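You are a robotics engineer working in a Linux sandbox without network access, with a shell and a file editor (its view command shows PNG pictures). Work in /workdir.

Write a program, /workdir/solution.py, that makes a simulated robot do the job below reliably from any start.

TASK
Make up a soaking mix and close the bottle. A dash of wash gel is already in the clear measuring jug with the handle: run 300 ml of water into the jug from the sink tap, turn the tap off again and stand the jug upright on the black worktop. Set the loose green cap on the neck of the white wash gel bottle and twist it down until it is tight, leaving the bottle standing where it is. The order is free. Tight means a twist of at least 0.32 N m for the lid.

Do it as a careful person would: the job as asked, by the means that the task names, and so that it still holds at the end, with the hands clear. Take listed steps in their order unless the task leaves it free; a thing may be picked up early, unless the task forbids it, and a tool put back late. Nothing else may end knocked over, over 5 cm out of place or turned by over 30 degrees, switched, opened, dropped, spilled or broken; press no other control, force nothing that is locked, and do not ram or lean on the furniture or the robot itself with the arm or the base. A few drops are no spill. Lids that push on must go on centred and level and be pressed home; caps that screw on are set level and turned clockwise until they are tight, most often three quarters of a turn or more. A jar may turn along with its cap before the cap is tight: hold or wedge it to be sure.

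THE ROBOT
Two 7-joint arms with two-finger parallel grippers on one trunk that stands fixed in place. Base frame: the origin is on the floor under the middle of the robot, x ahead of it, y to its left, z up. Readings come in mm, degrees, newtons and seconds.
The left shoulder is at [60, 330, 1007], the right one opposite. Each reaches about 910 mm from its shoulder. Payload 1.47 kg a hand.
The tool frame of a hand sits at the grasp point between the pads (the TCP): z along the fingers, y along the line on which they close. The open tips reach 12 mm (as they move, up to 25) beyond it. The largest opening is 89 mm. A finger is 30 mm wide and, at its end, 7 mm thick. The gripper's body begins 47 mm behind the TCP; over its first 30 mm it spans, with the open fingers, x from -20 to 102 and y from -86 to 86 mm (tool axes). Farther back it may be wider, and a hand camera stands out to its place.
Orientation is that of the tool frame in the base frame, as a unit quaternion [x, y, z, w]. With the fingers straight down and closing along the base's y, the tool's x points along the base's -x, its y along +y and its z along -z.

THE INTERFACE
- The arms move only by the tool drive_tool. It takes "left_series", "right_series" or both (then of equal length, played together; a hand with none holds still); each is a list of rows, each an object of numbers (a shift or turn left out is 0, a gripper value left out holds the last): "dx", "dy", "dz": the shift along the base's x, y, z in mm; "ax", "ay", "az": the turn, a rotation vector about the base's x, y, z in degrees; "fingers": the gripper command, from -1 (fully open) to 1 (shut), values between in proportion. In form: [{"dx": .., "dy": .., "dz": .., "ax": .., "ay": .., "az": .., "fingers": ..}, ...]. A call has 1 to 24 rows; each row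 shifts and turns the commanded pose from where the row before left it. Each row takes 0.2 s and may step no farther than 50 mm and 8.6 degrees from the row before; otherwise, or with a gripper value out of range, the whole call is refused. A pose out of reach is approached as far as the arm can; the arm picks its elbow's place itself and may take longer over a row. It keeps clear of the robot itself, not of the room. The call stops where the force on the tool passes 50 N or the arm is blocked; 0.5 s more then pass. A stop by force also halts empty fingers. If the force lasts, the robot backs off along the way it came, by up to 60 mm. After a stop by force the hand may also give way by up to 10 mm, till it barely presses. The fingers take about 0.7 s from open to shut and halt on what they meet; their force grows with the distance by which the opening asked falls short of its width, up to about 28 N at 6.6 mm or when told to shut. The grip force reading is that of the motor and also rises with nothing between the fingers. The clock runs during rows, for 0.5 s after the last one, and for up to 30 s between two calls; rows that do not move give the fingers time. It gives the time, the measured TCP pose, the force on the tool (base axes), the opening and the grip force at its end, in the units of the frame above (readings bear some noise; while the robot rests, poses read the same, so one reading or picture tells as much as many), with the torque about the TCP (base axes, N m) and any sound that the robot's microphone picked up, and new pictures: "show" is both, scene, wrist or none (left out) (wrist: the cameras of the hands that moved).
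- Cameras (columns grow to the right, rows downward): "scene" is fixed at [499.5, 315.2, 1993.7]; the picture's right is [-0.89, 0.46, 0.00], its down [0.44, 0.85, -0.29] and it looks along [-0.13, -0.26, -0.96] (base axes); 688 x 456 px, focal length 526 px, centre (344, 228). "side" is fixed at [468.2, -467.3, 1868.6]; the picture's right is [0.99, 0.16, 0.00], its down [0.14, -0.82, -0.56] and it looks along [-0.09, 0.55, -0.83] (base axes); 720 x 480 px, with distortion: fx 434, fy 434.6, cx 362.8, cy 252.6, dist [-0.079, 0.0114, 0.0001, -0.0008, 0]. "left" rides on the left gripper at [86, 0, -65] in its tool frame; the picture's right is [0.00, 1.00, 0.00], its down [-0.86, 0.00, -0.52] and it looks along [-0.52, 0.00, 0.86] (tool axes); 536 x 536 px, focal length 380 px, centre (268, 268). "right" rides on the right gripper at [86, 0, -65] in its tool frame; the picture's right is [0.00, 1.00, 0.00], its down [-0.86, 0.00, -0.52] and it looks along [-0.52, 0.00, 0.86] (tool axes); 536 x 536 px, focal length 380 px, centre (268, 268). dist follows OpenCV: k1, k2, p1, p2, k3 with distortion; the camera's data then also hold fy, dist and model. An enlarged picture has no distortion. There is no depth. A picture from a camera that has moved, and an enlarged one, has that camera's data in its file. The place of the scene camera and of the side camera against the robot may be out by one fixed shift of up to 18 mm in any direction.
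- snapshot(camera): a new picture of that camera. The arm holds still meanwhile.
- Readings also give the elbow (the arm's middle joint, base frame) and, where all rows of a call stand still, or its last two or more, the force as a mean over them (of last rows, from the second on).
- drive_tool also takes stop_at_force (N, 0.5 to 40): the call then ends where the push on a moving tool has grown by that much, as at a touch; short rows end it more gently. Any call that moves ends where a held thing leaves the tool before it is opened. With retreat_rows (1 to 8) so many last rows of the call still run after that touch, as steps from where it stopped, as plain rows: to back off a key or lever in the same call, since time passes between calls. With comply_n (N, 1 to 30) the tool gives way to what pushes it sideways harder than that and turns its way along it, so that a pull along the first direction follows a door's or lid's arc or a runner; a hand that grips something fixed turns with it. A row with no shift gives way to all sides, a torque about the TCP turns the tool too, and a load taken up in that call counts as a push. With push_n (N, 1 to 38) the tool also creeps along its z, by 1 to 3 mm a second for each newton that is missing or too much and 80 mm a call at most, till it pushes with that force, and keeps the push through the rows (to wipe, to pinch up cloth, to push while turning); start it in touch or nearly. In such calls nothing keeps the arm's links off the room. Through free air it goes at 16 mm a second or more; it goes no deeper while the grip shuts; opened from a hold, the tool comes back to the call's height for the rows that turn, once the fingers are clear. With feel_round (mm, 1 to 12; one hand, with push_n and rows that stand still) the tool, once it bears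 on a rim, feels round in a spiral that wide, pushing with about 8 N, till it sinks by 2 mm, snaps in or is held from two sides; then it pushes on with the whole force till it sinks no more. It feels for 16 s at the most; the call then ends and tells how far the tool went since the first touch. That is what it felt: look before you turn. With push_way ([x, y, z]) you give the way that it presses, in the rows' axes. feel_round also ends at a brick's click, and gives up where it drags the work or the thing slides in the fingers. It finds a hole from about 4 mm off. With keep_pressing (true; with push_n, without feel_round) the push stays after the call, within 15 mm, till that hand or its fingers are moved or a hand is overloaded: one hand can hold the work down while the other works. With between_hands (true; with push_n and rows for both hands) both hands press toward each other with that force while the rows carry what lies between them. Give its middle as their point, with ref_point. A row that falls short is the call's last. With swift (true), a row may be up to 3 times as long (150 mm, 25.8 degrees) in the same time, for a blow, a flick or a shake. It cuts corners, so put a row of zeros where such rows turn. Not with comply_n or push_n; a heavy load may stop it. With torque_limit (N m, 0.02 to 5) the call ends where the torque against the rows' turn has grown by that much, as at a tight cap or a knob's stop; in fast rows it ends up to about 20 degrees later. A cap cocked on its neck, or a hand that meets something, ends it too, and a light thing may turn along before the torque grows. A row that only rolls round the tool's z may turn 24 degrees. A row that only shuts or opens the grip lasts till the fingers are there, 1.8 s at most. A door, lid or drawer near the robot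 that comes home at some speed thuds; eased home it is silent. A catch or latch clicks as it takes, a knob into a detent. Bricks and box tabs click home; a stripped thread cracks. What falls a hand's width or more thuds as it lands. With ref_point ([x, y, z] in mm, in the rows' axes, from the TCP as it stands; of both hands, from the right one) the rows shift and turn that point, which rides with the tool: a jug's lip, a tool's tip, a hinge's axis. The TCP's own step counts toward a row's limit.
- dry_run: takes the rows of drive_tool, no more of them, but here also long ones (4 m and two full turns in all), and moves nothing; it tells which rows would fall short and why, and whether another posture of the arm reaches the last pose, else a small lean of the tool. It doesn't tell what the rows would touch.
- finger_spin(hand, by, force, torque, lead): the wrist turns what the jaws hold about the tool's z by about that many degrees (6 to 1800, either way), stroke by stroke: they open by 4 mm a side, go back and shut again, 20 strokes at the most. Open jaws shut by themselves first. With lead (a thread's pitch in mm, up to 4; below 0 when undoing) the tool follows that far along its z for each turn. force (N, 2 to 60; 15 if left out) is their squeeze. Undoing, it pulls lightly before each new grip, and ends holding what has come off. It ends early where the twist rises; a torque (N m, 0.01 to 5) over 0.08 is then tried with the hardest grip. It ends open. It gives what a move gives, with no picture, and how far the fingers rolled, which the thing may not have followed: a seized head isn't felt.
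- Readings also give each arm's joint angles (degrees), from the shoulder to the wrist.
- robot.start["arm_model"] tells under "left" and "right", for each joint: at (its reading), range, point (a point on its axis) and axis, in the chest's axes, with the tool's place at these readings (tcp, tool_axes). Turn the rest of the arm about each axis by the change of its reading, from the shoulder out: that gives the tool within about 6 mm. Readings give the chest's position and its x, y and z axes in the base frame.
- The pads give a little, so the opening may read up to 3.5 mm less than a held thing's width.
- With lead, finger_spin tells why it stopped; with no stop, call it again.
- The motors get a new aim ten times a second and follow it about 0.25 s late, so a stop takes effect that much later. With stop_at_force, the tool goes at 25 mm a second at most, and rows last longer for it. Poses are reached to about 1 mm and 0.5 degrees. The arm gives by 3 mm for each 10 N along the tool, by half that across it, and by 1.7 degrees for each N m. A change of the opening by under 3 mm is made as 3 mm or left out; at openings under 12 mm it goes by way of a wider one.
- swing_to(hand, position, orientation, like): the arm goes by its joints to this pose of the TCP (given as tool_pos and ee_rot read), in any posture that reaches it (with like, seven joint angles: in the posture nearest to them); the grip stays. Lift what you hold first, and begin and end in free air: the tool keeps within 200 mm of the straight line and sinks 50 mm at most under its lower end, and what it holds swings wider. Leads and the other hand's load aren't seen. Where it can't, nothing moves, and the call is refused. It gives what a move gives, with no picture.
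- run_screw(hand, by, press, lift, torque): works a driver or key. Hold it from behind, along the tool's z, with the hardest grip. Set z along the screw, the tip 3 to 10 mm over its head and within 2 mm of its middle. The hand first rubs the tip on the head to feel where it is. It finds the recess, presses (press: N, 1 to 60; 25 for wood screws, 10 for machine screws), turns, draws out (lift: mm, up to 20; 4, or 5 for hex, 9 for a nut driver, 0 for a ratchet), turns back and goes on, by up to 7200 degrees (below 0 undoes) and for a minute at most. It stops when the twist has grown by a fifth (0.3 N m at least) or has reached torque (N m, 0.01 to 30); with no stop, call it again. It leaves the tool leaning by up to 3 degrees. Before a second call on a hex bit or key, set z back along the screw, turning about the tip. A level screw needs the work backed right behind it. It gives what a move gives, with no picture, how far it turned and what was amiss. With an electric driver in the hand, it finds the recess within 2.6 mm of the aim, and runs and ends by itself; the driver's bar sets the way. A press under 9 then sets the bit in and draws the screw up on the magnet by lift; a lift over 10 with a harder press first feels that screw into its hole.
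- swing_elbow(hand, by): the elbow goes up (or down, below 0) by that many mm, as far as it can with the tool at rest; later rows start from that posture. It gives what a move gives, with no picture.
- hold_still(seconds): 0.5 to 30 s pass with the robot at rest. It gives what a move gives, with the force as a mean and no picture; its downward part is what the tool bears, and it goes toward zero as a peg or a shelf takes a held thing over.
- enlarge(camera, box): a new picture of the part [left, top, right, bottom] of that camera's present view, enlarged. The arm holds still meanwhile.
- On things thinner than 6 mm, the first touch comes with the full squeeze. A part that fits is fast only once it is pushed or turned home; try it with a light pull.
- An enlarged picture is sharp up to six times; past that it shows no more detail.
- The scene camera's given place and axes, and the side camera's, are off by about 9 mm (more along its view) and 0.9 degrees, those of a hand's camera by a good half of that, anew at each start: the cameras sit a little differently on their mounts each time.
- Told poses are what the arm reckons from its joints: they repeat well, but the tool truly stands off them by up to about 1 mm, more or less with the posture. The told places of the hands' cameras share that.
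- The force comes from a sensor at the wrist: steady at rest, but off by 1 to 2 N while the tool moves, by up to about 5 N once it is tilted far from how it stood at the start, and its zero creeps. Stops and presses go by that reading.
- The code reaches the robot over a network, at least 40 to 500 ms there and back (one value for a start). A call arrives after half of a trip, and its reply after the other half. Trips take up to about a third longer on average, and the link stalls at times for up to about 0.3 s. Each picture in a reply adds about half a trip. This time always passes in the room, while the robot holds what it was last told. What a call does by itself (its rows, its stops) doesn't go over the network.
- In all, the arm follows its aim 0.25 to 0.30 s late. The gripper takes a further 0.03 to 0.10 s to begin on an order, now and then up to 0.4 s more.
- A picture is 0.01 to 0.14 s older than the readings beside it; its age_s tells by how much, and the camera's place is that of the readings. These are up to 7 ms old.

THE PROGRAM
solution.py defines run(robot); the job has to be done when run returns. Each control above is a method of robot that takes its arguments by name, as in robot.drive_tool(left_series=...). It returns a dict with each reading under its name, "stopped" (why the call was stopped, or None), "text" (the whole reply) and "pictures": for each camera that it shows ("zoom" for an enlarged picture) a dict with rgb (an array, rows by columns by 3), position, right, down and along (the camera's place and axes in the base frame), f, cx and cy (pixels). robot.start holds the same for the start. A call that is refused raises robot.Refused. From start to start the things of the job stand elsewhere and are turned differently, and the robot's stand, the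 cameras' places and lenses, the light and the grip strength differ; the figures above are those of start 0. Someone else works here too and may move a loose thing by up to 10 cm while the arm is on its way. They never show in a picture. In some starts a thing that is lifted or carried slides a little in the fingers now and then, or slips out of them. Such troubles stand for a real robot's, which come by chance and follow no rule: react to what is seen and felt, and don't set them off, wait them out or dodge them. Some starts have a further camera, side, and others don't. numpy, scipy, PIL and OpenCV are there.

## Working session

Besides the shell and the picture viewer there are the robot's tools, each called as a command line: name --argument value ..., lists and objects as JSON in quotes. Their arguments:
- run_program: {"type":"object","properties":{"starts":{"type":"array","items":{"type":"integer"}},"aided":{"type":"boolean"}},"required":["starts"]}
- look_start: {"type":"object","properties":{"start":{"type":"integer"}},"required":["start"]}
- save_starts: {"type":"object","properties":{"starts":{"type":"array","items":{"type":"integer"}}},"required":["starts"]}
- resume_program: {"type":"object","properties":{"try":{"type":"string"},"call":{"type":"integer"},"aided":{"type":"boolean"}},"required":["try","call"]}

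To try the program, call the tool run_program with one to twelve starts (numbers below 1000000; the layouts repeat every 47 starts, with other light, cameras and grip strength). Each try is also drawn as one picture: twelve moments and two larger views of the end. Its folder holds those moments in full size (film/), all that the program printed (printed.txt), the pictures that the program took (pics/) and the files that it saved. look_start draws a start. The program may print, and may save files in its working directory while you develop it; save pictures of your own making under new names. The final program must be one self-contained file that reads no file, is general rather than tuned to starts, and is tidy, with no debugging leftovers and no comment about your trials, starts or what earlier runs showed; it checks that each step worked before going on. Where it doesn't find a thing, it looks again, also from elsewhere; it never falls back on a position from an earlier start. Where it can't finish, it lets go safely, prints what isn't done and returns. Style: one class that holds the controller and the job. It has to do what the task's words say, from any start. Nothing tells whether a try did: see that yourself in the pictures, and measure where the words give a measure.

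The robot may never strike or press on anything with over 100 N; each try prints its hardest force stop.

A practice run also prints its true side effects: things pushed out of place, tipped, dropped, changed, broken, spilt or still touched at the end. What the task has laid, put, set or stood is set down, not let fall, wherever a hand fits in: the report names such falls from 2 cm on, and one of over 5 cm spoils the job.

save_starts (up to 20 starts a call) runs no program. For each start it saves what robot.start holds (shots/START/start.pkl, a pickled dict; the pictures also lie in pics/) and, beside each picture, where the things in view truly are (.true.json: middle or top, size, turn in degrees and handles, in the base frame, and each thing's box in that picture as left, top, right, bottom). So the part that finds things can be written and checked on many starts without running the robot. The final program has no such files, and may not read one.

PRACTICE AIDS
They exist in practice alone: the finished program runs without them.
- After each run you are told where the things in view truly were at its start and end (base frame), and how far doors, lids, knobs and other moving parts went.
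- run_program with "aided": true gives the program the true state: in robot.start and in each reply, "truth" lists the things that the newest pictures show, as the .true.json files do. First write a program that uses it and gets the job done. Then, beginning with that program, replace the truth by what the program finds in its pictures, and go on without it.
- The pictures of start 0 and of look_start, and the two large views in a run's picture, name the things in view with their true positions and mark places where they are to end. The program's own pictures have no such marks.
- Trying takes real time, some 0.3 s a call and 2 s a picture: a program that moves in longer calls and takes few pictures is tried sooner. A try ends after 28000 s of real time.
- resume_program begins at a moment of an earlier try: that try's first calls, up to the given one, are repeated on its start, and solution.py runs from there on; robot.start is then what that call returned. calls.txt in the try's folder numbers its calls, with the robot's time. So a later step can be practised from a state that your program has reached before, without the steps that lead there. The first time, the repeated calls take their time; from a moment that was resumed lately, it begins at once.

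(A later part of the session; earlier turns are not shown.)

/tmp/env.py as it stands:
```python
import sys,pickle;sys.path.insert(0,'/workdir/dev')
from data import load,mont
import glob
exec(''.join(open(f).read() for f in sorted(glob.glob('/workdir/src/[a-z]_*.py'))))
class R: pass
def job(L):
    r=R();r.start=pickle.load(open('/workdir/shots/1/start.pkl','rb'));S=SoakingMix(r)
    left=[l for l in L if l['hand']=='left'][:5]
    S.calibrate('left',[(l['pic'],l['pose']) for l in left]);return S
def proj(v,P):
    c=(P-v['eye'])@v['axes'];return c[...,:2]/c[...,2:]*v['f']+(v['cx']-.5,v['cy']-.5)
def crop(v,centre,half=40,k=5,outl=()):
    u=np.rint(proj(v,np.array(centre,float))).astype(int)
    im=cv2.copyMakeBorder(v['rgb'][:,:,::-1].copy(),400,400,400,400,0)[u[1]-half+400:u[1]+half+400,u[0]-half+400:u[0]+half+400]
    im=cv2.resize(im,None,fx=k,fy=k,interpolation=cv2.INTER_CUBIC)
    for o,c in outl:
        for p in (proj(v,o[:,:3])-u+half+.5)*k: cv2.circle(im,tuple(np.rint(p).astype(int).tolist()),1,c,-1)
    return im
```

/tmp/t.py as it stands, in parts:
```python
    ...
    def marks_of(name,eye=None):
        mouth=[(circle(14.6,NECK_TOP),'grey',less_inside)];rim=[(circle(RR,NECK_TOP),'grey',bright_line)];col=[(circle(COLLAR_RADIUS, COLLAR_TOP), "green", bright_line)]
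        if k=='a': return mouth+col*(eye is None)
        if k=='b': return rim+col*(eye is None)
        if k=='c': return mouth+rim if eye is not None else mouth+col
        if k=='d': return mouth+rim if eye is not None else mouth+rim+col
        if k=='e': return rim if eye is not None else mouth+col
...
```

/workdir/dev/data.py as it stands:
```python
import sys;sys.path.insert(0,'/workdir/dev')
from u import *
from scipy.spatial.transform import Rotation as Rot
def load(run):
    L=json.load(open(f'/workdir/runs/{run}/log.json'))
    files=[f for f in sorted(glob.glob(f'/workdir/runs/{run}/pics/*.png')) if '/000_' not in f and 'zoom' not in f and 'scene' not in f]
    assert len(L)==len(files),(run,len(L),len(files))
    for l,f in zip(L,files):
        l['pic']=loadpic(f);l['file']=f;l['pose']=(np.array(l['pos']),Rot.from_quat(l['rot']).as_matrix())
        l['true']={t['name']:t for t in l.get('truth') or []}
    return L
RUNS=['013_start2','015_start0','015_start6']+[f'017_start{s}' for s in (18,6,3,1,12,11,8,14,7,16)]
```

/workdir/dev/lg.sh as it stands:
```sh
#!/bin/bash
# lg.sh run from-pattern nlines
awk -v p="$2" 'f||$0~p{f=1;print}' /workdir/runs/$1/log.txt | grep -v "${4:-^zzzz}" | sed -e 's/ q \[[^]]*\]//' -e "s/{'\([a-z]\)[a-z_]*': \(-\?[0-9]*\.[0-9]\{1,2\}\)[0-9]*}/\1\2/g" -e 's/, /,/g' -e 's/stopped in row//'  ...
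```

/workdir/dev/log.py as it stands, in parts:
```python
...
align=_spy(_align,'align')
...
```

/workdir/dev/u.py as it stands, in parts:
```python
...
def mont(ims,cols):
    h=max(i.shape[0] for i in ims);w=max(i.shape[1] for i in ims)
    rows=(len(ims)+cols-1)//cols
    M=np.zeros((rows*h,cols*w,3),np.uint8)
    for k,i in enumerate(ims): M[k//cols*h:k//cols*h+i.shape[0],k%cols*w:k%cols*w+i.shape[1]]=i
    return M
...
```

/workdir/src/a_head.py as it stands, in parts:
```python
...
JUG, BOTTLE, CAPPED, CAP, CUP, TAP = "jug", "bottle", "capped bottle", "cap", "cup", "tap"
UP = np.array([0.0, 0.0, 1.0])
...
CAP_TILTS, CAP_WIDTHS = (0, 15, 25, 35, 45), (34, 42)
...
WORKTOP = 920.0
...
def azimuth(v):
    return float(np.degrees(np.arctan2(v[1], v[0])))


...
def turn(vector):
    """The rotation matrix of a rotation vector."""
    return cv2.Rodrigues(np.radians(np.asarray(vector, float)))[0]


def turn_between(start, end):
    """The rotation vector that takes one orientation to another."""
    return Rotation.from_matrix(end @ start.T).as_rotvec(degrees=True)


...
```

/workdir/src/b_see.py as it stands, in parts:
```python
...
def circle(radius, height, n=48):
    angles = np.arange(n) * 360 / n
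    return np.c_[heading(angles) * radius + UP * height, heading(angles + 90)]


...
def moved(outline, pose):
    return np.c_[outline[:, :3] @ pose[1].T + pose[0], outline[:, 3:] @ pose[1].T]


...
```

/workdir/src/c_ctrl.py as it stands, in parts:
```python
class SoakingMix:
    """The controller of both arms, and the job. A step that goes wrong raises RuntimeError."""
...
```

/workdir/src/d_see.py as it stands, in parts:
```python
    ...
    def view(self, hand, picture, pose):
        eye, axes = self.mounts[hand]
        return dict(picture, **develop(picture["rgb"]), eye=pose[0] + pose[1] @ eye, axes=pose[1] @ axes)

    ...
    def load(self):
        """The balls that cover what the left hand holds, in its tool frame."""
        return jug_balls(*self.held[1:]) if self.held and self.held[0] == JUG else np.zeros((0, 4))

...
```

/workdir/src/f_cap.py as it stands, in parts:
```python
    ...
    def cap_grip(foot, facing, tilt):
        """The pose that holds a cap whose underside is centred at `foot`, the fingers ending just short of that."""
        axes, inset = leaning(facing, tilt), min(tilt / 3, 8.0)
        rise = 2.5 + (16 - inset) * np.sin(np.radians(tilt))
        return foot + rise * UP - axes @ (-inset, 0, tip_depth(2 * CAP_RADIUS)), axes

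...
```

```bash
cd /workdir && cat > /tmp/inhand.py <<'E'
import sys,json,glob,numpy as np
from scipy.spatial.transform import Rotation as Rot
for run in sys.argv[1:]:
    L=json.load(open(f'/workdir/runs/{run}/log.json'))
    print(run)
    for i,l in enumerate(L):
        if l['hand']!='left': continue
        A=Rot.from_quat(l['rot']).as_matrix();p=np.array(l['pos'])
        for t in l.get('truth') or []:
            if (t['name']=='lid' and 30<l['gap']<42) or (t['name']=='measuring jug' and l['gap']<15):
                print('  ',i,'t',l['time'],t['name'][:9],np.round((np.array(t['centre'])-p)@A,1),'tilt',t.get('tilt'),'gap',l['gap'],'z',p[2])
E
python3 /tmp/inhand.py 022_start6 022_start3 022_start18 022_start0 022_start1 022_start2 024_start53 024_start47 2>&1 | head -90; dev/lg.sh 022_start6 '>> set_cap_on' 60 'settled\|PIC\|locate' | cut -c1-130
```

```text
022_start6
   8 t 54.1 lid [-320.9   22.   -38.5] tilt 0 gap 33.1 z 1105.6
   9 t 61.6 measuring [-19.6 -44.7  59.5] tilt 0 gap 8.8 z 1064.6
   10 t 65.2 measuring [-18.2 -45.5  64.3] tilt 3 gap 7.9 z 1065.3
   11 t 120.9 lid [-95.  146.6 158.2] tilt 0 gap 30.1 z 1118.5
   12 t 124.4 lid [-69.4 -10.4 425.8] tilt 0 gap 30.1 z 1317.8
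   13 t 127.2 lid [-201.2    1.4  296.9] tilt 0 gap 30.1 z 1286.1
   14 t 130.6 lid [-276.1 -261.9  230.1] tilt 0 gap 30.1 z 1286.0
   16 t 140.8 lid [-70.6 -11.6 425.4] tilt 0 gap 30.1 z 1318.1
   17 t 144.4 lid [-200.7    1.5  297.2] tilt 0 gap 30.1 z 1286.0
   18 t 148.0 lid [-274.6 -261.   231.2] tilt 0 gap 30.1 z 1285.8
   21 t 174.4 lid [-5.5 -0.5 16.3] tilt 5 gap 37.3 z 1179.2
   22 t 175.8 lid [-5.5 -0.4 16.3] tilt 5 gap 37.3 z 1179.2
   23 t 187.2 lid [-5.6  0.6 13.1] tilt 7 gap 37.3 z 1179.1
   24 t 201.7 lid [-5.8 -0.4 12.9] tilt 7 gap 37.3 z 1179.0
   25 t 212.7 lid [-5.6 -0.1 13.5] tilt 7 gap 37.3 z 1179.5
   26 t 224.6 lid [-5.9  0.3  9.3] tilt 8 gap 37.3 z 1179.5
   32 t 276.5 lid [-3.9 -0.2 21.8] tilt 3 gap 37.3 z 1180.1
   33 t 277.8 lid [-3.9 -0.2 21.8] tilt 3 gap 37.3 z 1180.1
022_start3
   8 t 59.5 lid [-282.7 -251.8   15.2] tilt 0 gap 32.9 z 1105.4
   9 t 69.6 measuring [-39.2 -64.3  43.6] tilt 0 gap 8.7 z 1064.6
   10 t 74.1 measuring [-39.4 -64.2  43.9] tilt 0 gap 8.7 z 1066.0
   17 t 206.0 lid [-6.   0.4 20.5] tilt 0 gap 37.3 z 1179.4
   18 t 208.3 lid [-6.1  0.4 20.5] tilt 0 gap 37.3 z 1179.4
   19 t 221.8 lid [-6.1  0.4 20.6] tilt 1 gap 37.3 z 1179.5
   20 t 234.3 lid [-6.2  0.7 21.1] tilt 1 gap 37.3 z 1180.0
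   21 t 252.7 lid [-5.4  0.4 20.2] tilt 1 gap 37.3 z 1179.9
   22 t 271.1 lid [-5.8  0.4 20.8] tilt 1 gap 37.3 z 1179.6
   23 t 283.4 lid [-5.7  0.1 20.3] tilt 2 gap 37.3 z 1180.1
   24 t 297.2 lid [-5.8  0.4 19.8] tilt 2 gap 37.3 z 1179.6
   25 t 310.7 lid [-5.8  1.  20. ] tilt 2 gap 37.3 z 1179.8
   31 t 377.9 lid [-5.9  0.7 20.3] tilt 0 gap 37.3 z 1179.1
   32 t 380.1 lid [-5.8  0.7 20.2] tilt 0 gap 37.3 z 1179.0
022_start18
   8 t 51.5 lid [-367.2 -142.6  -62.9] tilt 0 gap 32.8 z 1105.6
   9 t 58.7 measuring [-33.3 -66.9  48.3] tilt 0 gap 8.8 z 1064.6
   10 t 62.8 measuring [-32.7 -65.8  48.9] tilt 0 gap 8.8 z 1065.0
   11 t 142.7 lid [-254.5 -215.2   33.6] tilt 0 gap 30.4 z 1104.7
   12 t 151.3 lid [-69.8  38.  424.6] tilt 0 gap 30.4 z 1317.9
   13 t 155.2 lid [-200.5   51.8  296.4] tilt 0 gap 30.4 z 1286.6
   14 t 158.9 lid [-262.6 -213.9  243.2] tilt 0 gap 30.4 z 1286.2
   17 t 184.6 lid [-6.1 -0.1 22.3] tilt 0 gap 37.6 z 1180.8
   18 t 186.1 lid [-6.2 -0.1 22.4] tilt 0 gap 37.6 z 1180.9
   19 t 198.7 lid [-6.7 -0.3 22. ] tilt 0 gap 37.6 z 1180.8
022_start0
   8 t 45.0 lid [-302.3 -226.2   -2.2] tilt 0 gap 32.6 z 1105.5
   9 t 53.2 measuring [-45.8 -60.7  39.1] tilt 0 gap 8.8 z 1065.0
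   10 t 56.4 measuring [-45.2 -60.9  38.3] tilt 0 gap 8.8 z 1065.5
   11 t 133.2 lid [-312.3 -198.7  -14.7] tilt 0 gap 30.3 z 1104.8
   12 t 141.3 lid [-109.2   39.3  395.5] tilt 0 gap 30.3 z 1316.6
   13 t 144.2 lid [-239.7   48.2  267.1] tilt 0 gap 30.3 z 1286.2
   14 t 147.5 lid [-300.8 -196.3  214.5] tilt 0 gap 30.3 z 1286.2
   17 t 169.5 lid [-0.6  0.3 17.4] tilt 0 gap 37.7 z 1175.4
   18 t 178.9 lid [-0.5  0.5 17.5] tilt 0 gap 37.7 z 1175.5
   19 t 186.1 lid [-0.6  0.4 17.5] tilt 0 gap 37.7 z 1175.5
   20 t 199.8 lid [-1.  -0.1 17.2] tilt 0 gap 37.7 z 1176.2
022_start1
   8 t 45.1 lid [-272.6 -234.6   23.7] tilt 0 gap 32.7 z 1105.5
   9 t 52.6 measuring [-22.1 -59.4  57.7] tilt 0 gap 8.2 z 1065.2
   10 t 55.8 measuring [-22.1 -60.7  57.7] tilt 1 gap 8.2 z 1064.4
   17 t 144.9 lid [-0.9 -0.6 17.1] tilt 0 gap 37.3 z 1176.1
   18 t 146.2 lid [-0.9 -0.6 17.2] tilt 0 gap 37.3 z 1176.2
022_start2
   8 t 57.4 lid [ -62.9 -263.1  198. ] tilt 0 gap 32.8 z 1105.5
   9 t 67.9 measuring [-50.2 -46.1  33.1] tilt 0 gap 8.8 z 1064.5
   10 t 72.5 measuring [-50.6 -46.   33.3] tilt 1 gap 8.8 z 1065.6
   17 t 175.9 lid [-8.7  0.2 24.2] tilt 4 gap 37.2 z 1181.3
   18 t 183.8 lid [-8.7  0.2 24.2] tilt 4 gap 37.2 z 1181.3
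   19 t 195.2 lid [-8.1 -0.2 24.1] tilt 3 gap 37.2 z 1180.8
024_start53
024_start47
   7 t 50.4 lid [-1.1 -0.1 18.3] tilt 1 gap 37.5 z 1176.3
   8 t 52.0 lid [-1.1 -0.1 18.3] tilt 1 gap 37.5 z 1176.3
   9 t 101.8 lid [-1.2 -0.5 18. ] tilt 0 gap 37.5 z 1176.0
>> set_cap_on
>> cap_in_hand
 align [-3.9 -2.1 0.3] 0.71
<< cap_in_hand [-1.09454368e+01 1.57039961e-02 2.81283526e+01] cpu 0.0 water 309.9
 179.8 l n=9 s4.0 [702.0,414.5,1152.0] F [-0.7,0.4,0.4] T [-0.06,-0.09,-0.02] g 37.3 23.3 
 182.7 l n=15 s2.5 [701.7,414.5,1142.4] F [-0.6,0.5,0.6] T [-0.07,-0.07,-0.03] g 37.3 23.1 STOP 11 the force on the tool changed b
 184.5 l n=6 [701.6,414.6,1169.6] F [-0.5,0.5,-0.1] T [-0.09,-0.08,-0.03] g 37.3 23.7 
 186.1 l n=4 [654.3,387.5,1179.2] F [-0.5,0.6,0.0] T [-0.07,-0.07,-0.03] g 37.3 23.3 
>> cap_in_hand
 align [-3.3 -1.7 -0.1] 0.62
<< cap_in_hand [-8.99927333e+00 9.54098535e-03 2.33145843e+01] cpu 0.0 water 309.9
 191.3 l n=9 s4.0 [701.1,413.9,1147.4] F [-0.6,0.6,0.1] T [-0.1,-0.08,-0.03] g 37.3 23.5 
 192.2 l n=1 [701.1,414.0,1147.4] F [-0.6,0.5,0.2] T [-0.08,-0.07,-0.03] g 37.3 23.3 
 193.0 l n=1 [701.1,414.0,1147.4] F [-0.7,0.7,0.2] T [-0.1,-0.09,-0.03] g 37.3 23.0 
 193.8 l n=1 [700.8,414.7,1146.3] F [-0.6,0.5,0.2] T [-0.07,-0.06,-0.03] g 37.3 23.1 
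 194.7 l n=1 [700.8,413.8,1147.7] F [-0.8,0.6,0.4] T [-0.1,-0.1,-0.03] g 37.3 23.3 
 195.5 l n=1 [701.0,414.7,1146.2] F [-0.7,0.7,0.1] T [-0.1,-0.09,-0.03] g 37.3 23.6 
 197.5 l n=15 s2.5 [701.0,414.9,1142.2] F [-0.6,0.7,0.6] T [-0.1,-0.06,-0.04] g 37.3 23.3 STOP 7 the force on the tool changed by 
 199.1 l n=5 [700.5,414.1,1164.8] F [-0.7,0.4,0.1] T [-0.07,-0.1,-0.03] g 37.3 23.0 
 200.7 l n=4 [654.9,386.8,1179.2] F [-0.8,0.4,0.1] T [-0.06,-0.1,-0.03] g 37.3 23.1 
>> cap_in_hand
 align [-3. -1.5 -0.2] 0.59
<< cap_in_hand [-8.38858053 -0.02789126 22.8701117 ] cpu 0.0 water 309.9
 205.8 l n=9 s4.0 [701.0,413.9,1147.2] F [-0.7,0.4,0.4] T [-0.07,-0.08,-0.03] g 37.3 23.3 
 206.7 l n=1 [701.2,413.9,1146.1] F [-0.7,0.6,0.3] T [-0.09,-0.08,-0.03] g 37.3 23.1 
 208.6 l n=15 s2.5 [700.8,414.2,1142.2] F [-0.9,0.8,0.7] T [-0.12,-0.07,-0.04] g 37.3 23.7 STOP 7 the force on the tool changed by
 210.2 l n=5 [702.2,413.1,1164.0] F [-0.7,0.4,-0.2] T [-0.06,-0.11,-0.03] g 37.3 22.8 
 211.7 l n=4 [654.5,387.7,1179.2] F [-0.6,0.6,0.1] T [-0.08,-0.08,-0.03] g 37.3 23.6 
>> cap_in_hand
 align [-2.7 -1.5 -0.1] 0.50
<< cap_in_hand [-8.15945674 0.08973735 22.7928959 ] cpu 0.0 water 309.9
 216.8 l n=9 s4.0 [699.9,414.1,1146.8] F [-0.8,0.4,0.2] T [-0.06,-0.1,-0.03] g 37.3 22.6 
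 217.6 l n=1 [700.0,414.1,1146.7] F [-0.8,0.4,0.3] T [-0.07,-0.09,-0.03] g 37.3 23.4 
 218.5 l n=1 [700.0,414.8,1145.9] F [-0.6,0.3,0.2] T [-0.04,-0.07,-0.02] g 37.3 23.4 
 220.3 l n=15 s2.5 [699.9,414.7,1142.1] F [-0.7,0.4,0.2] T [-0.07,-0.07,-0.04] g 37.3 23.2 STOP 6 the force on the tool changed by
 221.9 l n=5 [699.6,414.5,1164.0] F [-0.9,0.5,0.2] T [-0.08,-0.12,-0.03] g 37.3 23.3 
 223.5 l n=4 [654.5,386.8,1179.7] F [-0.7,0.6,0.4] T [-0.09,-0.1,-0.04] g 37.3 23.3 
>> cap_in_hand
 align [-6.4 -3.3 0.2] 0.60
>> set_down
>> plan_stand
<< plan_stand (array([651.12380873,583.73034428,-14.45434965]),(array([650.07551179,583.51745393,95 cpu 0.0 water 309.9
 230.3 l n=20 [650.8,583.9,980.8] F [-0.8,0.5,0.3] T [-0.07,-0.09,-0.03] g 36.7 22.2 
 235.4 l n=26 s3.0 [650.5,584.4,947.7] F [-0.6,0.5,1.0] T [-0.07,-0.08,-0.03] g 36.7 22.3 STOP 23 the force on the tool changed by
 236.7 l n=1 f-0.33 [650.5,584.4,947.7] F [-0.6,0.7,0.5] T [-0.09,-0.08,-0.03] g 59.6 0.1 
 239.1 l n=5 [650.2,584.5,1011.3] F [-0.7,0.4,0.4] T [-0.06,-0.09,-0.03] g 59.6 0.1 
<< set_down None cpu 0.1 water 309.9
!! cap_in_hand RuntimeError('the cap has moved in the fingers')
!! set_cap_on RuntimeError('the cap has moved in the fingers')
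!! close_bottle RuntimeError('the cap has moved in the fingers')
>> close_bottle
>> survey
 242.4 l n=13 [385.8,380.6,1318.3] F [-1.1,0.7,0.6] T [-0.08,-0.08,-0.05] g 59.6 0.0 
 246.1 l n=5 [549.9,393.7,1287.6] F [-1.1,0.7,0.7] T [-0.08,-0.06,-0.07] g 59.6 0.1 
 250.3 l n=8 [554.1,137.0,1285.6] F [-0.8,1.0,0.4] T [-0.1,-0.06,-0.07] g 59.6 0.2 
 253.9 l n=5 [388.5,116.3,1316.3] F [-0.7,0.6,0.4] T [-0.05,-0.04,-0.03] g 59.6 0.1 
<< survey {'tap': [790.3,-176.4,-0.1],'jug': [465.6,550.2,28.0],'cup': [750.2,215.2,0.0],'bottle': [698.9,412.5,0.0],'cap': [654.7
>> take_cap
>> plan_cap
<< plan_cap ((23.082598894380006),15) cpu 2.8 water 309.9
```

```bash
cd /workdir && cat > /tmp/v1.py <<'E'
exec(open('/tmp/env.py').read())
ims=[]
for run,idx in (('022_start6',(21,26,32)),('022_start0',(17,)),('022_start2',(17,)),('022_start18',(17,))):
    L=load(run)
    for i in idx:
        im=L[i]['pic']['rgb'][:,:,::-1]
        ims.append(cv2.resize(im[130:400,130:400],None,fx=1.6,fy=1.6,interpolation=cv2.INTER_CUBIC))
cv2.imwrite('/tmp/a.png',mont(ims,3))
E
python3 /tmp/v1.py
```

```text
(no output)
```

View /tmp/a.png

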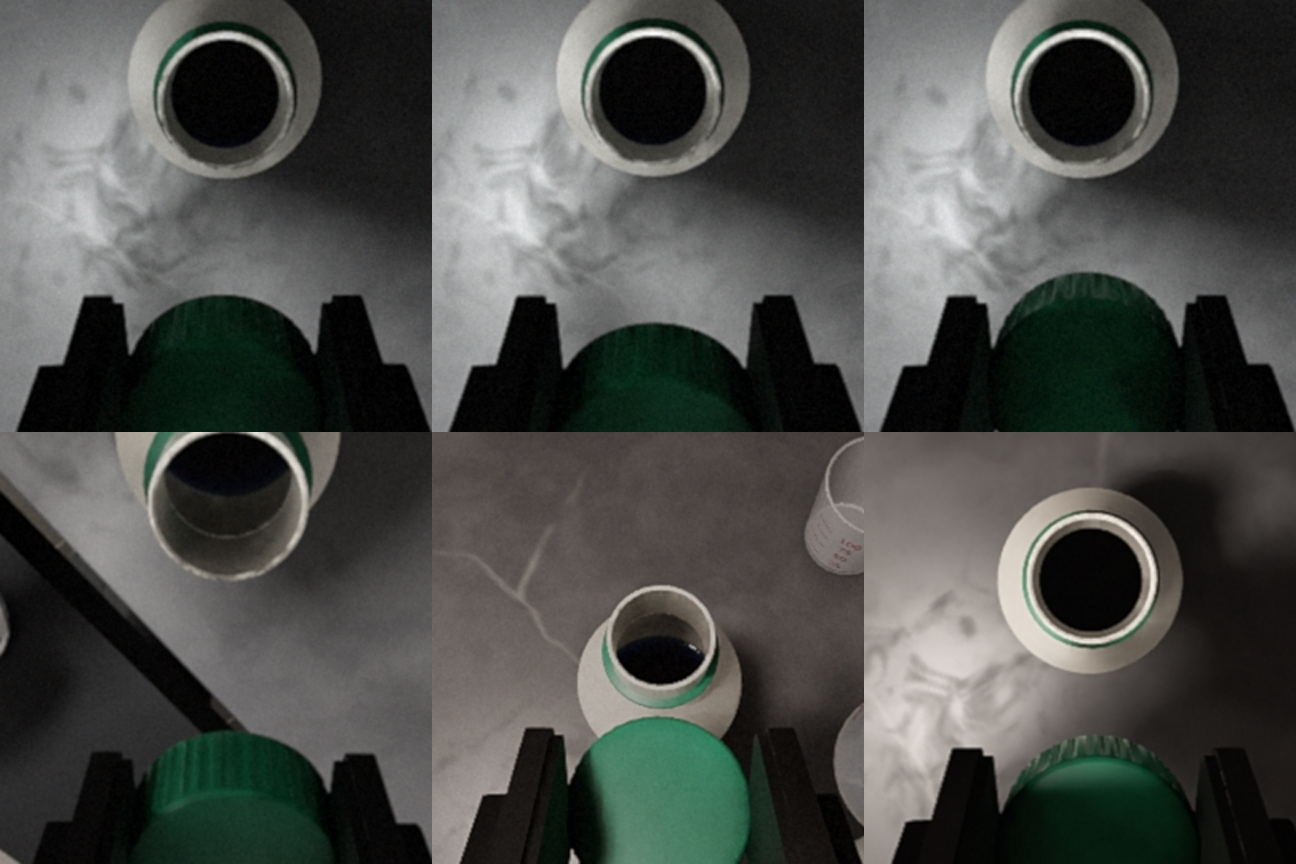

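```bash
cd /workdir && cat > /tmp/v2.py <<'E'
exec(open('/tmp/env.py').read())
import re
runs=['022_start6','022_start3','022_start18','022_start0','022_start1','022_start2','024_start47','024_start0','024_start18','024_start3','025_start0','025_start18','025_start2','025_start3']
D=[]
for run in runs:
    L=load(run)
    try: S=job(L)
    except Exception as e: print(run,e);continue
    for i,l in enumerate(L):
        t=l['true'].get('lid')
        if l['hand']=='left' and t and 36<l['gap']<39 and np.linalg.norm(np.array(t['centre'])-l['pos'])<40:
            v=S.view('left',l['pic'],l['pose'])
            D.append((run,i,v,l['pose'],t))
pickle.dump(D,open('/tmp/caps.pkl','wb'))
print(len(D))
E
python3 /tmp/v2.py; cat > /tmp/v3.py <<'E'
exec(open('/tmp/env.py').read())
D=pickle.load(open('/tmp/caps.pkl','rb'))
def fit(v,pose,free,lim=16.5):
    tilt=np.degrees(np.arccos(-pose[1][2,2]));facing=azimuth(pose[1][:,0])
    tilt=min(CAP_TILTS,key=lambda t:abs(t-tilt))
    g=SoakingMix.cap_grip(np.zeros(3),0,tilt)
    foot_t=-g[0]@g[1];ax_t=g[1].T
    foot,axes=pose[0]+pose[1]@foot_t,pose[1]@ax_t
    o=marks_of(CAP,(v['eye']-foot)@axes+UP*WORKTOP)[0][0]-np.r_[UP*WORKTOP,0,0,0]
    o=moved(o[np.abs(o[:,1])<lim],(foot_t,ax_t))
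    (p,a),share=align(v,[(o,'green',more_inside)],pose,free,(25,12,5,3,3))
    c=p+a@(foot_t+ax_t@(8*UP))
    return tilt,c,turn_between(pose[1],a)@pose[1][:,1],share
for run,i,v,pose,t in D:
    s=f"{run[2:]:11s}{i:3d} tilt {t['tilt']:2d}"
    for free in ((1,.7,5,0,4,0),(2,.7,5,0,3,0)):
        tilt,c,r,sh=fit(v,pose,free)
        e=(c-t['centre'])@turn(UP*azimuth(pose[1][:,0]))
        s+=f" | {tilt} e {e[0]:5.1f}{e[1]:5.1f}{e[2]:5.1f} r {r:5.1f} {sh:.2f}"
    print(s)
E
python3 /tmp/v3.py
```

```text
53
2_start6    21 tilt  5 | 15 e  -0.0 -0.5 -2.1 r  -2.7 0.54 | 15 e  -0.5 -0.5 -2.4 r  -0.2 0.61
2_start6    22 tilt  5 | 15 e  -0.2 -0.5 -2.1 r  -2.4 0.63 | 15 e  -0.7 -0.5 -2.5 r   0.0 0.65
2_start6    23 tilt  7 | 15 e   0.8  0.6 -1.6 r  -1.5 0.43 | 15 e  -1.2  0.7 -3.4 r  -0.0 0.64
2_start6    24 tilt  7 | 15 e   0.8 -0.5 -2.1 r  -2.2 0.41 | 15 e  -0.7 -0.4 -3.3 r   0.0 0.61
2_start6    25 tilt  7 | 15 e   1.5 -0.2 -0.4 r   0.4 0.42 | 15 e  -1.0 -0.2 -2.7 r  -0.1 0.59
2_start6    26 tilt  8 | 15 e   2.5  0.3 -5.7 r  -1.3 0.07 | 15 e   2.1  0.3 -5.9 r  -0.9 0.07
2_start6    32 tilt  3 | 15 e  -0.6 -0.3 -1.4 r  -1.6 0.63 | 15 e  -0.6 -0.3 -1.3 r  -0.9 0.63
2_start6    33 tilt  3 | 15 e  -0.7 -0.3 -1.4 r  -1.6 0.61 | 15 e  -0.6 -0.3 -1.3 r  -0.9 0.60
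2_start3    17 tilt  0 | 15 e   1.6  0.4 -1.8 r  -0.4 0.75 | 15 e   1.5  0.4 -1.9 r   0.2 0.76
2_start3    18 tilt  0 | 15 e   1.7  0.5 -1.8 r  -0.5 0.75 | 15 e   1.5  0.5 -2.0 r  -0.2 0.76
2_start3    19 tilt  1 | 15 e   1.5  0.5 -1.5 r  -0.5 0.74 | 15 e   1.4  0.5 -1.7 r  -0.0 0.75
2_start3    20 tilt  1 | 15 e   1.5  0.7 -1.0 r  -0.5 0.74 | 15 e   1.3  0.7 -1.3 r   0.0 0.75
2_start3    21 tilt  1 | 15 e   1.0  0.4 -2.1 r  -0.8 0.74 | 15 e   0.8  0.4 -2.3 r  -0.4 0.75
2_start3    22 tilt  1 | 15 e   1.2  0.4 -1.4 r  -0.8 0.74 | 15 e   1.1  0.4 -1.5 r  -0.4 0.74
2_start3    23 tilt  2 | 15 e   1.3  0.1 -1.2 r  -0.7 0.74 | 15 e   1.3  0.1 -1.2 r  -0.3 0.74
2_start3    24 tilt  2 | 15 e   1.5  0.4 -1.6 r  -0.6 0.75 | 15 e   1.5  0.4 -1.6 r  -0.3 0.75
2_start3    25 tilt  2 | 15 e   1.5  1.1 -1.4 r  -0.6 0.75 | 15 e   1.4  1.1 -1.5 r  -0.4 0.75
2_start3    31 tilt  0 | 15 e   1.4  0.8 -1.8 r  -0.4 0.73 | 15 e   1.1  0.8 -2.1 r  -0.0 0.74
2_start3    32 tilt  0 | 15 e   1.4  0.8 -1.9 r  -0.3 0.73 | 15 e   1.1  0.8 -2.2 r   0.0 0.74
2_start18   17 tilt  0 | 25 e  -0.7 -0.0 -0.2 r   0.3 0.72 | 25 e  -0.7 -0.0 -0.2 r   0.1 0.72
2_start18   18 tilt  0 | 25 e  -0.8 -0.0 -0.2 r   0.3 0.71 | 25 e  -0.7 -0.0 -0.1 r   0.0 0.71
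2_start18   19 tilt  0 | 25 e  -0.1 -0.3 -0.2 r   0.4 0.73 | 25 e  -0.0 -0.3 -0.2 r   0.1 0.73
2_start0    17 tilt  0 | 0 e  -0.3  0.5 -0.9 r  -1.5 0.80 | 0 e  -0.6  0.5 -1.1 r  -1.2 0.80
2_start0    18 tilt  0 | 0 e  -0.4  0.7 -0.9 r  -1.6 0.80 | 0 e  -0.7  0.7 -1.1 r  -1.4 0.80
2_start0    19 tilt  0 | 0 e  -0.5  0.6 -1.0 r  -1.8 0.81 | 0 e  -0.7  0.6 -1.2 r  -1.4 0.81
2_start0    20 tilt  0 | 0 e   0.2  0.1 -0.9 r  -0.8 0.81 | 0 e  -0.0  0.1 -1.1 r  -0.9 0.81
2_start1    17 tilt  0 | 0 e  -0.1 -0.6 -1.2 r  -0.6 0.73 | 0 e  -0.6 -0.6 -1.6 r  -0.4 0.74
2_start1    18 tilt  0 | 0 e  -0.1 -0.6 -1.1 r  -0.5 0.73 | 0 e  -0.6 -0.6 -1.6 r  -0.5 0.75
2_start2    17 tilt  4 | 45 e   0.9  0.3 -0.6 r  -0.7 0.82 | 45 e   0.9  0.2 -0.7 r  -0.2 0.82
2_start2    18 tilt  4 | 45 e   0.9  0.3 -0.7 r  -0.8 0.81 | 45 e   0.9  0.3 -0.7 r  -0.2 0.81
2_start2    19 tilt  3 | 45 e   0.5 -0.2 -1.0 r  -0.6 0.82 | 45 e   0.5 -0.2 -1.1 r  -0.2 0.82
4_start47    7 tilt  1 | 0 e   0.2 -0.0 -0.5 r  -0.4 0.83 | 0 e  -0.2 -0.0 -0.9 r  -0.3 0.84
4_start47    8 tilt  1 | 0 e   0.4  0.0 -0.3 r  -0.1 0.81 | 0 e  -0.0 -0.0 -0.7 r  -0.2 0.83
4_start47    9 tilt  0 | 0 e   0.3 -0.4 -0.8 r  -0.7 0.82 | 0 e   0.0 -0.4 -1.0 r  -0.3 0.82
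4_start0     7 tilt  1 | 0 e   0.4 -0.2 -0.1 r  -0.6 0.80 | 0 e   0.1 -0.2 -0.4 r  -0.3 0.80
4_start0     8 tilt  1 | 0 e   0.1 -0.1 -0.5 r  -1.3 0.80 | 0 e  -0.4 -0.1 -0.9 r  -1.1 0.81
4_start0     9 tilt  0 | 0 e   0.1  0.5 -0.4 r  -0.6 0.81 | 0 e  -0.3  0.5 -0.7 r  -0.4 0.82
5_start0     9 tilt  0 | 0 e   0.4 -0.1 -0.6 r  -0.2 0.78 | 0 e  -0.1  0.0 -0.9 r  -0.2 0.80
5_start0    10 tilt  1 | 0 e   0.1  0.2  0.0 r  -0.5 0.78 | 0 e  -0.4  0.2 -0.4 r  -0.4 0.78
5_start0    11 tilt  1 | 0 e  -0.3  0.0 -0.9 r  -1.0 0.80 | 0 e  -0.8  0.0 -1.3 r  -0.9 0.80
5_start0    12 tilt  1 | 0 e   0.4  0.2 -0.8 r  -0.7 0.78 | 0 e  -0.1  0.2 -1.3 r  -0.8 0.79
5_start18    9 tilt  0 | 25 e  -0.4 -0.2  0.2 r   0.1 0.70 | 25 e  -0.4 -0.2  0.2 r   0.0 0.70
5_start18   10 tilt  0 | 25 e   0.3  0.3 -0.1 r   0.1 0.69 | 25 e   0.3  0.4 -0.1 r   0.1 0.69
5_start18   11 tilt  0 | 25 e  -0.1 -0.4 -0.1 r   0.1 0.69 | 25 e  -0.1 -0.4 -0.0 r  -0.1 0.70
5_start18   12 tilt  1 | 25 e  -0.3 -0.2 -0.6 r  -0.1 0.68 | 25 e  -0.2 -0.2 -0.5 r  -0.1 0.68
5_start2     9 tilt  2 | 45 e   0.1  0.1 -1.0 r  -0.4 0.80 | 45 e   0.1  0.1 -1.0 r  -0.1 0.80
5_start2    10 tilt  2 | 45 e   0.8  0.1 -0.5 r  -0.4 0.81 | 45 e   0.8  0.1 -0.6 r  -0.1 0.81
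5_start2    11 tilt  2 | 45 e   0.1  0.1 -0.9 r  -0.2 0.80 | 45 e   0.1  0.1 -0.9 r  -0.0 0.81
5_start2    12 tilt  7 | 45 e   1.2 -0.4 -0.8 r  -2.3 0.82 | 45 e   1.3 -0.4 -1.1 r  -0.8 0.82
5_start3     9 tilt  0 | 15 e   1.4  0.8 -0.9 r  -0.5 0.75 | 15 e   1.2  0.8 -1.2 r   0.0 0.76
5_start3    10 tilt  0 | 15 e   1.4  0.5 -1.6 r  -0.4 0.75 | 15 e   1.2  0.5 -1.8 r   0.1 0.75
5_start3    11 tilt  0 | 15 e   1.3  0.4 -1.2 r  -0.5 0.75 | 15 e   1.1  0.4 -1.4 r  -0.1 0.75
5_start3    12 tilt  1 | 15 e   1.4  0.5 -1.5 r  -1.2 0.74 | 15 e   1.3  0.5 -1.5 r  -0.4 0.75
```

```bash
cd /workdir && dev/lg.sh 022_start0 '>> run_cap_down' 60 'settled\|PIC\|locate' | cut -c1-140 | sed -e 's/ g [0-9. ]*//' | head -48; echo; dev/lg.sh 022_start3 '>> run_cap_down' 70 'settled\|PIC\|locate' | cut -c1-150 | sed -e 's/ g [0-9. ]*//' | head -62
```

```text
>> run_cap_down
 208.0 l n=1 f-0.17 [402.2,340.1,1134.1] F [0.1,-0.1,0.0] T [0.01,0.01,0.01]
 208.8 l n=1 [402.2,340.1,1134.2] F [0.0,-0.1,0.0] T [0.0,-0.01,0.01]
 209.8 l n=1 f1.0 [402.2,340.1,1134.2] F [-0.1,-0.2,0.0] T [0.03,0.0,0.01]
 210.8 l n=2 [402.2,340.2,1134.2] F [-1.0,-0.3,5.5] T [0.02,0.14,0.0]
 216.3 l n=23 t0.12 [401.6,339.2,1133.1] F [0.0,0.3,4.4] T [-0.16,0.36,0.05]
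 217.9 l n=1 [401.6,339.2,1133.6] F [1.0,0.4,0.0] T [-0.07,0.12,0.04]
 218.9 l n=1 f-0.17 [401.8,339.2,1134.7] F [0.1,-0.1,0.1] T [0.01,0.0,0.0]
 222.8 l n=13 [402.2,339.8,1134.7] F [-0.3,0.1,-0.3] T [-0.02,-0.04,0.01]
 224.3 l n=1 f1.0 [401.7,340.1,1133.4] F [-0.3,0.0,-0.1] T [0.0,-0.04,0.0]
 225.3 l n=2 [401.8,340.2,1133.4] F [-0.7,0.6,4.5] T [0.01,0.03,0.02]
 231.7 l n=23 t0.12 [402.6,339.5,1132.8] F [-1.0,0.8,2.7] T [0.29,-0.21,0.03]
 232.5 l n=1 [402.2,339.3,1132.8] F [0.0,1.7,0.0] T [0.34,-0.26,0.01]
 233.5 l n=1 f-0.17 [402.3,338.9,1134.4] F [-0.6,0.1,0.0] T [-0.03,-0.09,0.01]
 236.7 l n=13 [402.2,341.0,1134.5] F [-0.2,0.3,-0.1] T [-0.04,-0.03,0.01]
 237.4 l n=1 [401.7,340.0,1133.6] F [-0.3,0.2,-0.2] T [-0.03,-0.05,0.01]
 239.0 l n=1 f1.0 [401.8,339.9,1133.7] F [-0.1,0.0,-0.1] T [-0.02,-0.05,0.01]
 239.9 l n=2 [401.8,339.9,1133.7] F [-1.2,0.0,4.9] T [0.01,0.02,0.01]
 242.9 l n=23 t0.12 [401.7,340.0,1133.2] F [-0.2,-0.2,0.7] T [-0.01,-0.02,-0.11]STOP 13 the torque grew by the amount asked; th
 243.9 l n=2 [401.6,340.0,1133.2] F [-0.7,0.2,5.4] T [0.02,0.13,-0.15]
 244.8 l n=12 t0.12 [401.6,340.0,1133.3] F [-0.7,-0.3,0.5] T [-0.01,-0.04,-0.21]STOP 3 the torque grew by the amount asked; the
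<< run_cap_down None cpu 0.2 water 304.8
>> tighten_gripped
 245.8 l n=1 f-0.17 [401.6,340.0,1133.2] F [-0.1,0.3,0.3] T [-0.06,-0.02,0.01]
 247.8 l n=7 [401.9,339.9,1133.1] F [-0.3,-0.2,-0.2] T [0.02,-0.05,0.01]
 249.5 l n=1 f1.0 [401.9,340.0,1133.2] F [0.1,-0.1,-0.3] T [0.0,-0.04,0.0]
 twist 0.000 [-0.02,-0.06,0.0] [-0.7,0.1,-0.1] [-0.39,-0.09,-0.06]
 251.3 l n=1 [402.0,340.1,1133.2] F [-0.2,-0.3,-0.1] T [0.02,-0.06,0.29]
 twist 0.280 [0.02,-0.06,0.28] [-0.3,-0.2,-0.2] [-0.28,-0.17,-0.12]
 253.2 l n=1 [402.0,340.1,1133.2] F [-0.3,0.1,0.0] T [-0.08,-0.08,0.36]
 twist 0.360 [-0.09,-0.06,0.36] [-0.3,0.3,0.0] [-0.48,0.07,0.12]
 255.0 l n=1 [402.0,340.1,1133.1] F [-0.2,0.0,0.0] T [-0.04,-0.06,0.43]
 twist 0.430 [0.0,-0.04,0.43] [-0.1,-0.2,0.1] [-0.1,-0.1,0.01]
 256.8 l n=1 [402.0,340.2,1133.1] F [0.0,-0.4,0.1] T [-0.01,-0.04,0.51]
 twist 0.500 [0.03,-0.05,0.5] [-0.1,-0.3,0.1] [-0.02,-0.42,0.02]
 258.8 l n=1 f-0.17 [401.9,340.2,1133.1] F [-0.3,-0.2,-0.1] T [0.03,-0.04,0.02]
 twist 0.020 [0.01,-0.03,0.02] [-0.2,-0.1,-0.1] [-0.29,-0.13,-0.03]
<< tighten_gripped 0.4799400294307 cpu 0.1 water 304.8
 260.7 l n=1 f-0.17 [401.9,340.2,1133.1] F [-0.3,-0.3,0.0] T [0.03,-0.05,0.01]
 262.1 l n=4 [401.5,340.3,1177.3] F [0.1,0.1,0.0] T [-0.03,0.01,0.01]
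 263.0 r n=1 f-0.99 [402.3,337.1,1031.6] F [-2.4,1.3,2.8] T [-0.38,-0.13,-0.25]
 264.6 r n=5 [420.0,268.0,1032.4] F [-2.5,1.6,2.8] T [-0.38,-0.12,-0.25]
<< close_bottle None cpu 1.8 water 304.8
>> clear_hands
 273.4 r n=28 [545.4,-377.8,1316.7] F [-0.1,2.9,1.9] T [-0.31,0.15,-0.26]
 275.6 l n=8 [386.3,381.6,1317.4] F [0.5,0.2,0.1] T [-0.04,0.08,-0.01]
<< clear_hands None cpu 0.1 water 304.8

>> run_cap_down
 393.6 l n=1 f-0.17 [623.9,460.8,1137.8] F [0.6,0.5,0.0] T [-0.05,0.08,0.02]
 394.7 l n=1 [623.9,460.8,1137.8] F [0.4,0.3,0.1] T [-0.04,0.06,0.02]
 396.6 l n=1 f1.0 [623.9,460.8,1137.9] F [0.6,0.3,-0.1] T [-0.04,0.05,0.0]
 398.0 l n=2 [623.6,460.8,1137.8] F [1.3,0.5,16.5] T [-0.08,0.45,0.0]
 406.0 l n=23 t0.09 [623.5,462.5,1136.1] F [-1.5,-1.3,13.6] T [-0.31,0.21,-0.02]
 407.4 l n=1 [624.2,463.8,1136.8] F [1.3,-0.2,0.2] T [-0.22,0.07,-0.07]
 408.7 l n=1 f-0.17 [624.1,463.8,1137.6] F [0.8,0.7,-0.2] T [-0.11,0.09,-0.04]
 412.3 l n=13 [623.7,461.7,1138.2] F [0.5,0.2,-0.1] T [-0.02,0.06,0.0]
 413.5 l n=1 [623.6,461.9,1137.8] F [0.5,0.4,-0.1] T [-0.06,0.09,0.0]
 414.6 l n=1 [624.0,460.8,1137.0] F [0.6,0.6,0.1] T [-0.07,0.09,0.01]
 416.5 l n=1 f1.0 [623.7,461.1,1137.1] F [0.2,0.5,0.1] T [-0.03,0.12,0.03]
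 417.9 l n=2 [622.8,461.5,1136.8] F [-2.6,1.0,16.2] T [-0.09,0.37,0.0]
 427.1 l n=23 t0.09 [625.1,465.8,1135.5] F [-0.1,1.9,12.6] T [-0.19,0.13,-0.02]
 429.3 l n=1 [625.6,464.3,1136.7] F [0.6,0.6,-1.3] T [-0.07,0.06,-0.04]
 431.4 l n=1 f-0.17 [625.5,464.7,1136.8] F [0.6,0.5,0.0] T [-0.07,0.07,-0.04]
 435.1 l n=13 [622.1,462.0,1136.9] F [0.5,0.5,0.0] T [-0.07,0.07,0.0]
 436.3 l n=1 [624.1,461.0,1137.4] F [0.7,0.4,-0.1] T [-0.04,0.1,0.01]
 437.7 l n=1 f1.0 [624.0,461.1,1136.9] F [0.5,0.6,-0.3] T [-0.06,0.07,0.02]
 439.1 l n=2 [622.9,461.6,1136.8] F [-2.2,0.3,14.0] T [-0.09,0.32,0.06]
 445.1 l n=23 t0.09 [625.7,462.4,1136.3] F [1.6,-0.5,13.5] T [-0.46,0.04,0.05]
 447.1 l n=1 [625.3,463.9,1136.9] F [0.7,0.7,-1.2] T [-0.09,0.12,-0.04]
 449.2 l n=1 f-0.17 [625.3,463.8,1136.7] F [0.6,0.6,-0.1] T [-0.09,0.07,-0.04]
 453.0 l n=13 [623.4,462.9,1137.7] F [1.0,0.3,0.1] T [-0.07,0.07,0.01]
 454.2 l n=1 [623.7,461.8,1136.5] F [1.1,0.4,0.3] T [-0.07,0.09,0.01]
 455.4 l n=1 [623.8,462.0,1136.7] F [0.9,0.5,-0.3] T [-0.1,0.09,0.0]
 456.6 l n=1 [624.3,460.9,1137.9] F [0.7,0.7,0.0] T [-0.11,0.11,0.01]
 458.0 l n=1 f1.0 [624.5,460.6,1138.0] F [1.0,0.5,-0.1] T [-0.09,0.11,0.01]
 459.5 l n=2 [624.2,460.8,1138.0] F [0.7,0.3,16.2] T [0.04,0.35,-0.01]
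 460.8 l n=23 t0.09 [624.6,460.2,1137.8] F [0.9,0.3,0.4] T [0.0,0.13,0.0]STOP 2 the torque grew by the amount asked; the commanded pose i
 462.2 l n=2 [624.4,460.8,1137.7] F [0.3,-0.2,16.0] T [0.11,0.41,-0.03]
 463.6 l n=22 t0.09 [624.7,459.7,1137.6] F [1.1,0.0,0.6] T [-0.01,0.09,-0.01]STOP 3 the torque grew by the amount asked; the commanded po
<< run_cap_down None cpu 0.2 water 298.7
>> tighten_pressed
 465.4 l n=1 f-0.17 [624.7,460.6,1137.6] F [0.5,0.5,-0.1] T [-0.07,0.06,0.0]
 467.3 l n=4 [624.7,460.3,1181.6] F [0.6,0.6,-0.1] T [-0.08,0.07,-0.01]
 468.9 l n=1 f-1.0 [624.7,460.2,1181.7] F [0.5,0.7,-0.1] T [-0.09,0.06,-0.01]
>> plan_palm
<< plan_palm (33.192159644394266,12) cpu 0.0 water 298.7
 470.8 l n=4 [648.5,478.3,1161.1] F [0.7,0.7,-0.2] T [-0.1,0.09,-0.01]
 477.2 l n=16 s6.0 [656.8,478.3,1085.7] F [0.4,0.4,-0.2] T [-0.06,0.06,0.0]
 twist 0.004 [-0.08,0.07,0.0] [0.5,0.5,-0.1] [0.53,0.54,-0.1]
 480.2 l n=3 [657.5,478.4,1078.9] F [1.1,0.8,2.9] T [-0.1,0.21,-0.01]
 481.8 l n=3 [657.4,478.3,1078.6] F [2.6,1.3,14.0] T [-0.27,0.53,0.0]
 483.4 l n=3 [657.8,478.3,1078.4] F [2.3,1.5,25.5] T [-0.39,0.85,0.0]
 485.0 l n=3 [658.0,478.6,1078.3] F [-1.6,0.4,36.2] T [-0.41,1.02,-0.01]
 486.6 l n=3 [658.1,478.6,1078.3] F [-1.4,-0.8,44.1] T [-0.4,1.23,0.03]
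 488.1 l n=3 [659.6,476.1,1078.3] F [-1.7,0.3,45.1] T [-0.44,1.26,0.18]
 489.7 l n=3 [660.9,473.2,1078.2] F [1.6,0.5,45.0] T [-0.45,1.35,0.32]
 491.3 l n=3 [661.7,470.5,1077.9] F [-2.1,0.0,45.2] T [-0.4,1.22,0.25]
 493.4 l n=3 [662.3,468.9,1078.7] F [0.8,0.3,2.9] T [-0.08,0.23,0.03]STOP 3 the arm was blocked (hand on something outside); the commanded
<< tighten_pressed 0.3124585783247126 cpu 0.1 water 298.7
 494.6 l n=1 f-0.98 [662.7,468.7,1079.0] F [0.0,0.4,3.0] T [-0.11,0.15,0.0]
 496.7 l n=6 [654.7,468.7,1152.2] F [0.6,0.5,-0.2] T [-0.07,0.08,-0.03]
!! close_bottle RuntimeError('the cap took a twist of only 0.31 N m')
>> close_bottle
>> survey
 502.6 l n=10 [387.1,382.1,1317.8] F [0.6,0.7,-0.1] T [-0.09,0.06,-0.06]
 507.6 l n=5 [549.7,391.6,1286.6] F [0.7,0.7,-0.4] T [-0.08,0.06,-0.07]
 512.4 l n=8 [552.7,137.4,1285.9] F [0.7,1.1,0.1] T [-0.13,0.08,-0.12]
 517.3 l n=5 [390.8,118.2,1315.6] F [0.7,0.8,-0.1] T [-0.11,0.06,-0.09]
<< survey {'tap': [739.4,-175.2,-0.0],'jug': [649.8,183.4,92.0],'cup': [816.3,251.8,0.0],'bottle': [626.1,460.3,0.0]} cpu 0.4 water 298.7
```

```bash
cd /workdir && cat > /tmp/v4.py <<'E'
exec(open('/tmp/env.py').read())
ims=[]
for run,idx in (('022_start6',(9,10)),('022_start0',(10,))):
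    L=load(run);S=job(L)
    for i in idx:
        l=L[i];v=S.view('left',l['pic'],l['pose']);t=l['true']['measuring jug']
        l9=L[9];c=(np.array(l9['true']['measuring jug']['centre'])+64*UP-l9['pose'][0])@l9['pose'][1]
        o=moved(moved(circle(53.5,0,48),(c,l9['pose'][1].T)),l['pose'])
        im=v['rgb'][:,:,::-1].copy()
        for p in proj(v,o[:,:3]): cv2.circle(im,tuple(np.rint(p).astype(int).tolist()),1,(0,0,255),-1)
        ims.append(im)
cv2.imwrite('/tmp/a.png',mont(ims,3))
E
python3 /tmp/v4.py
```

```text
(no output)
```

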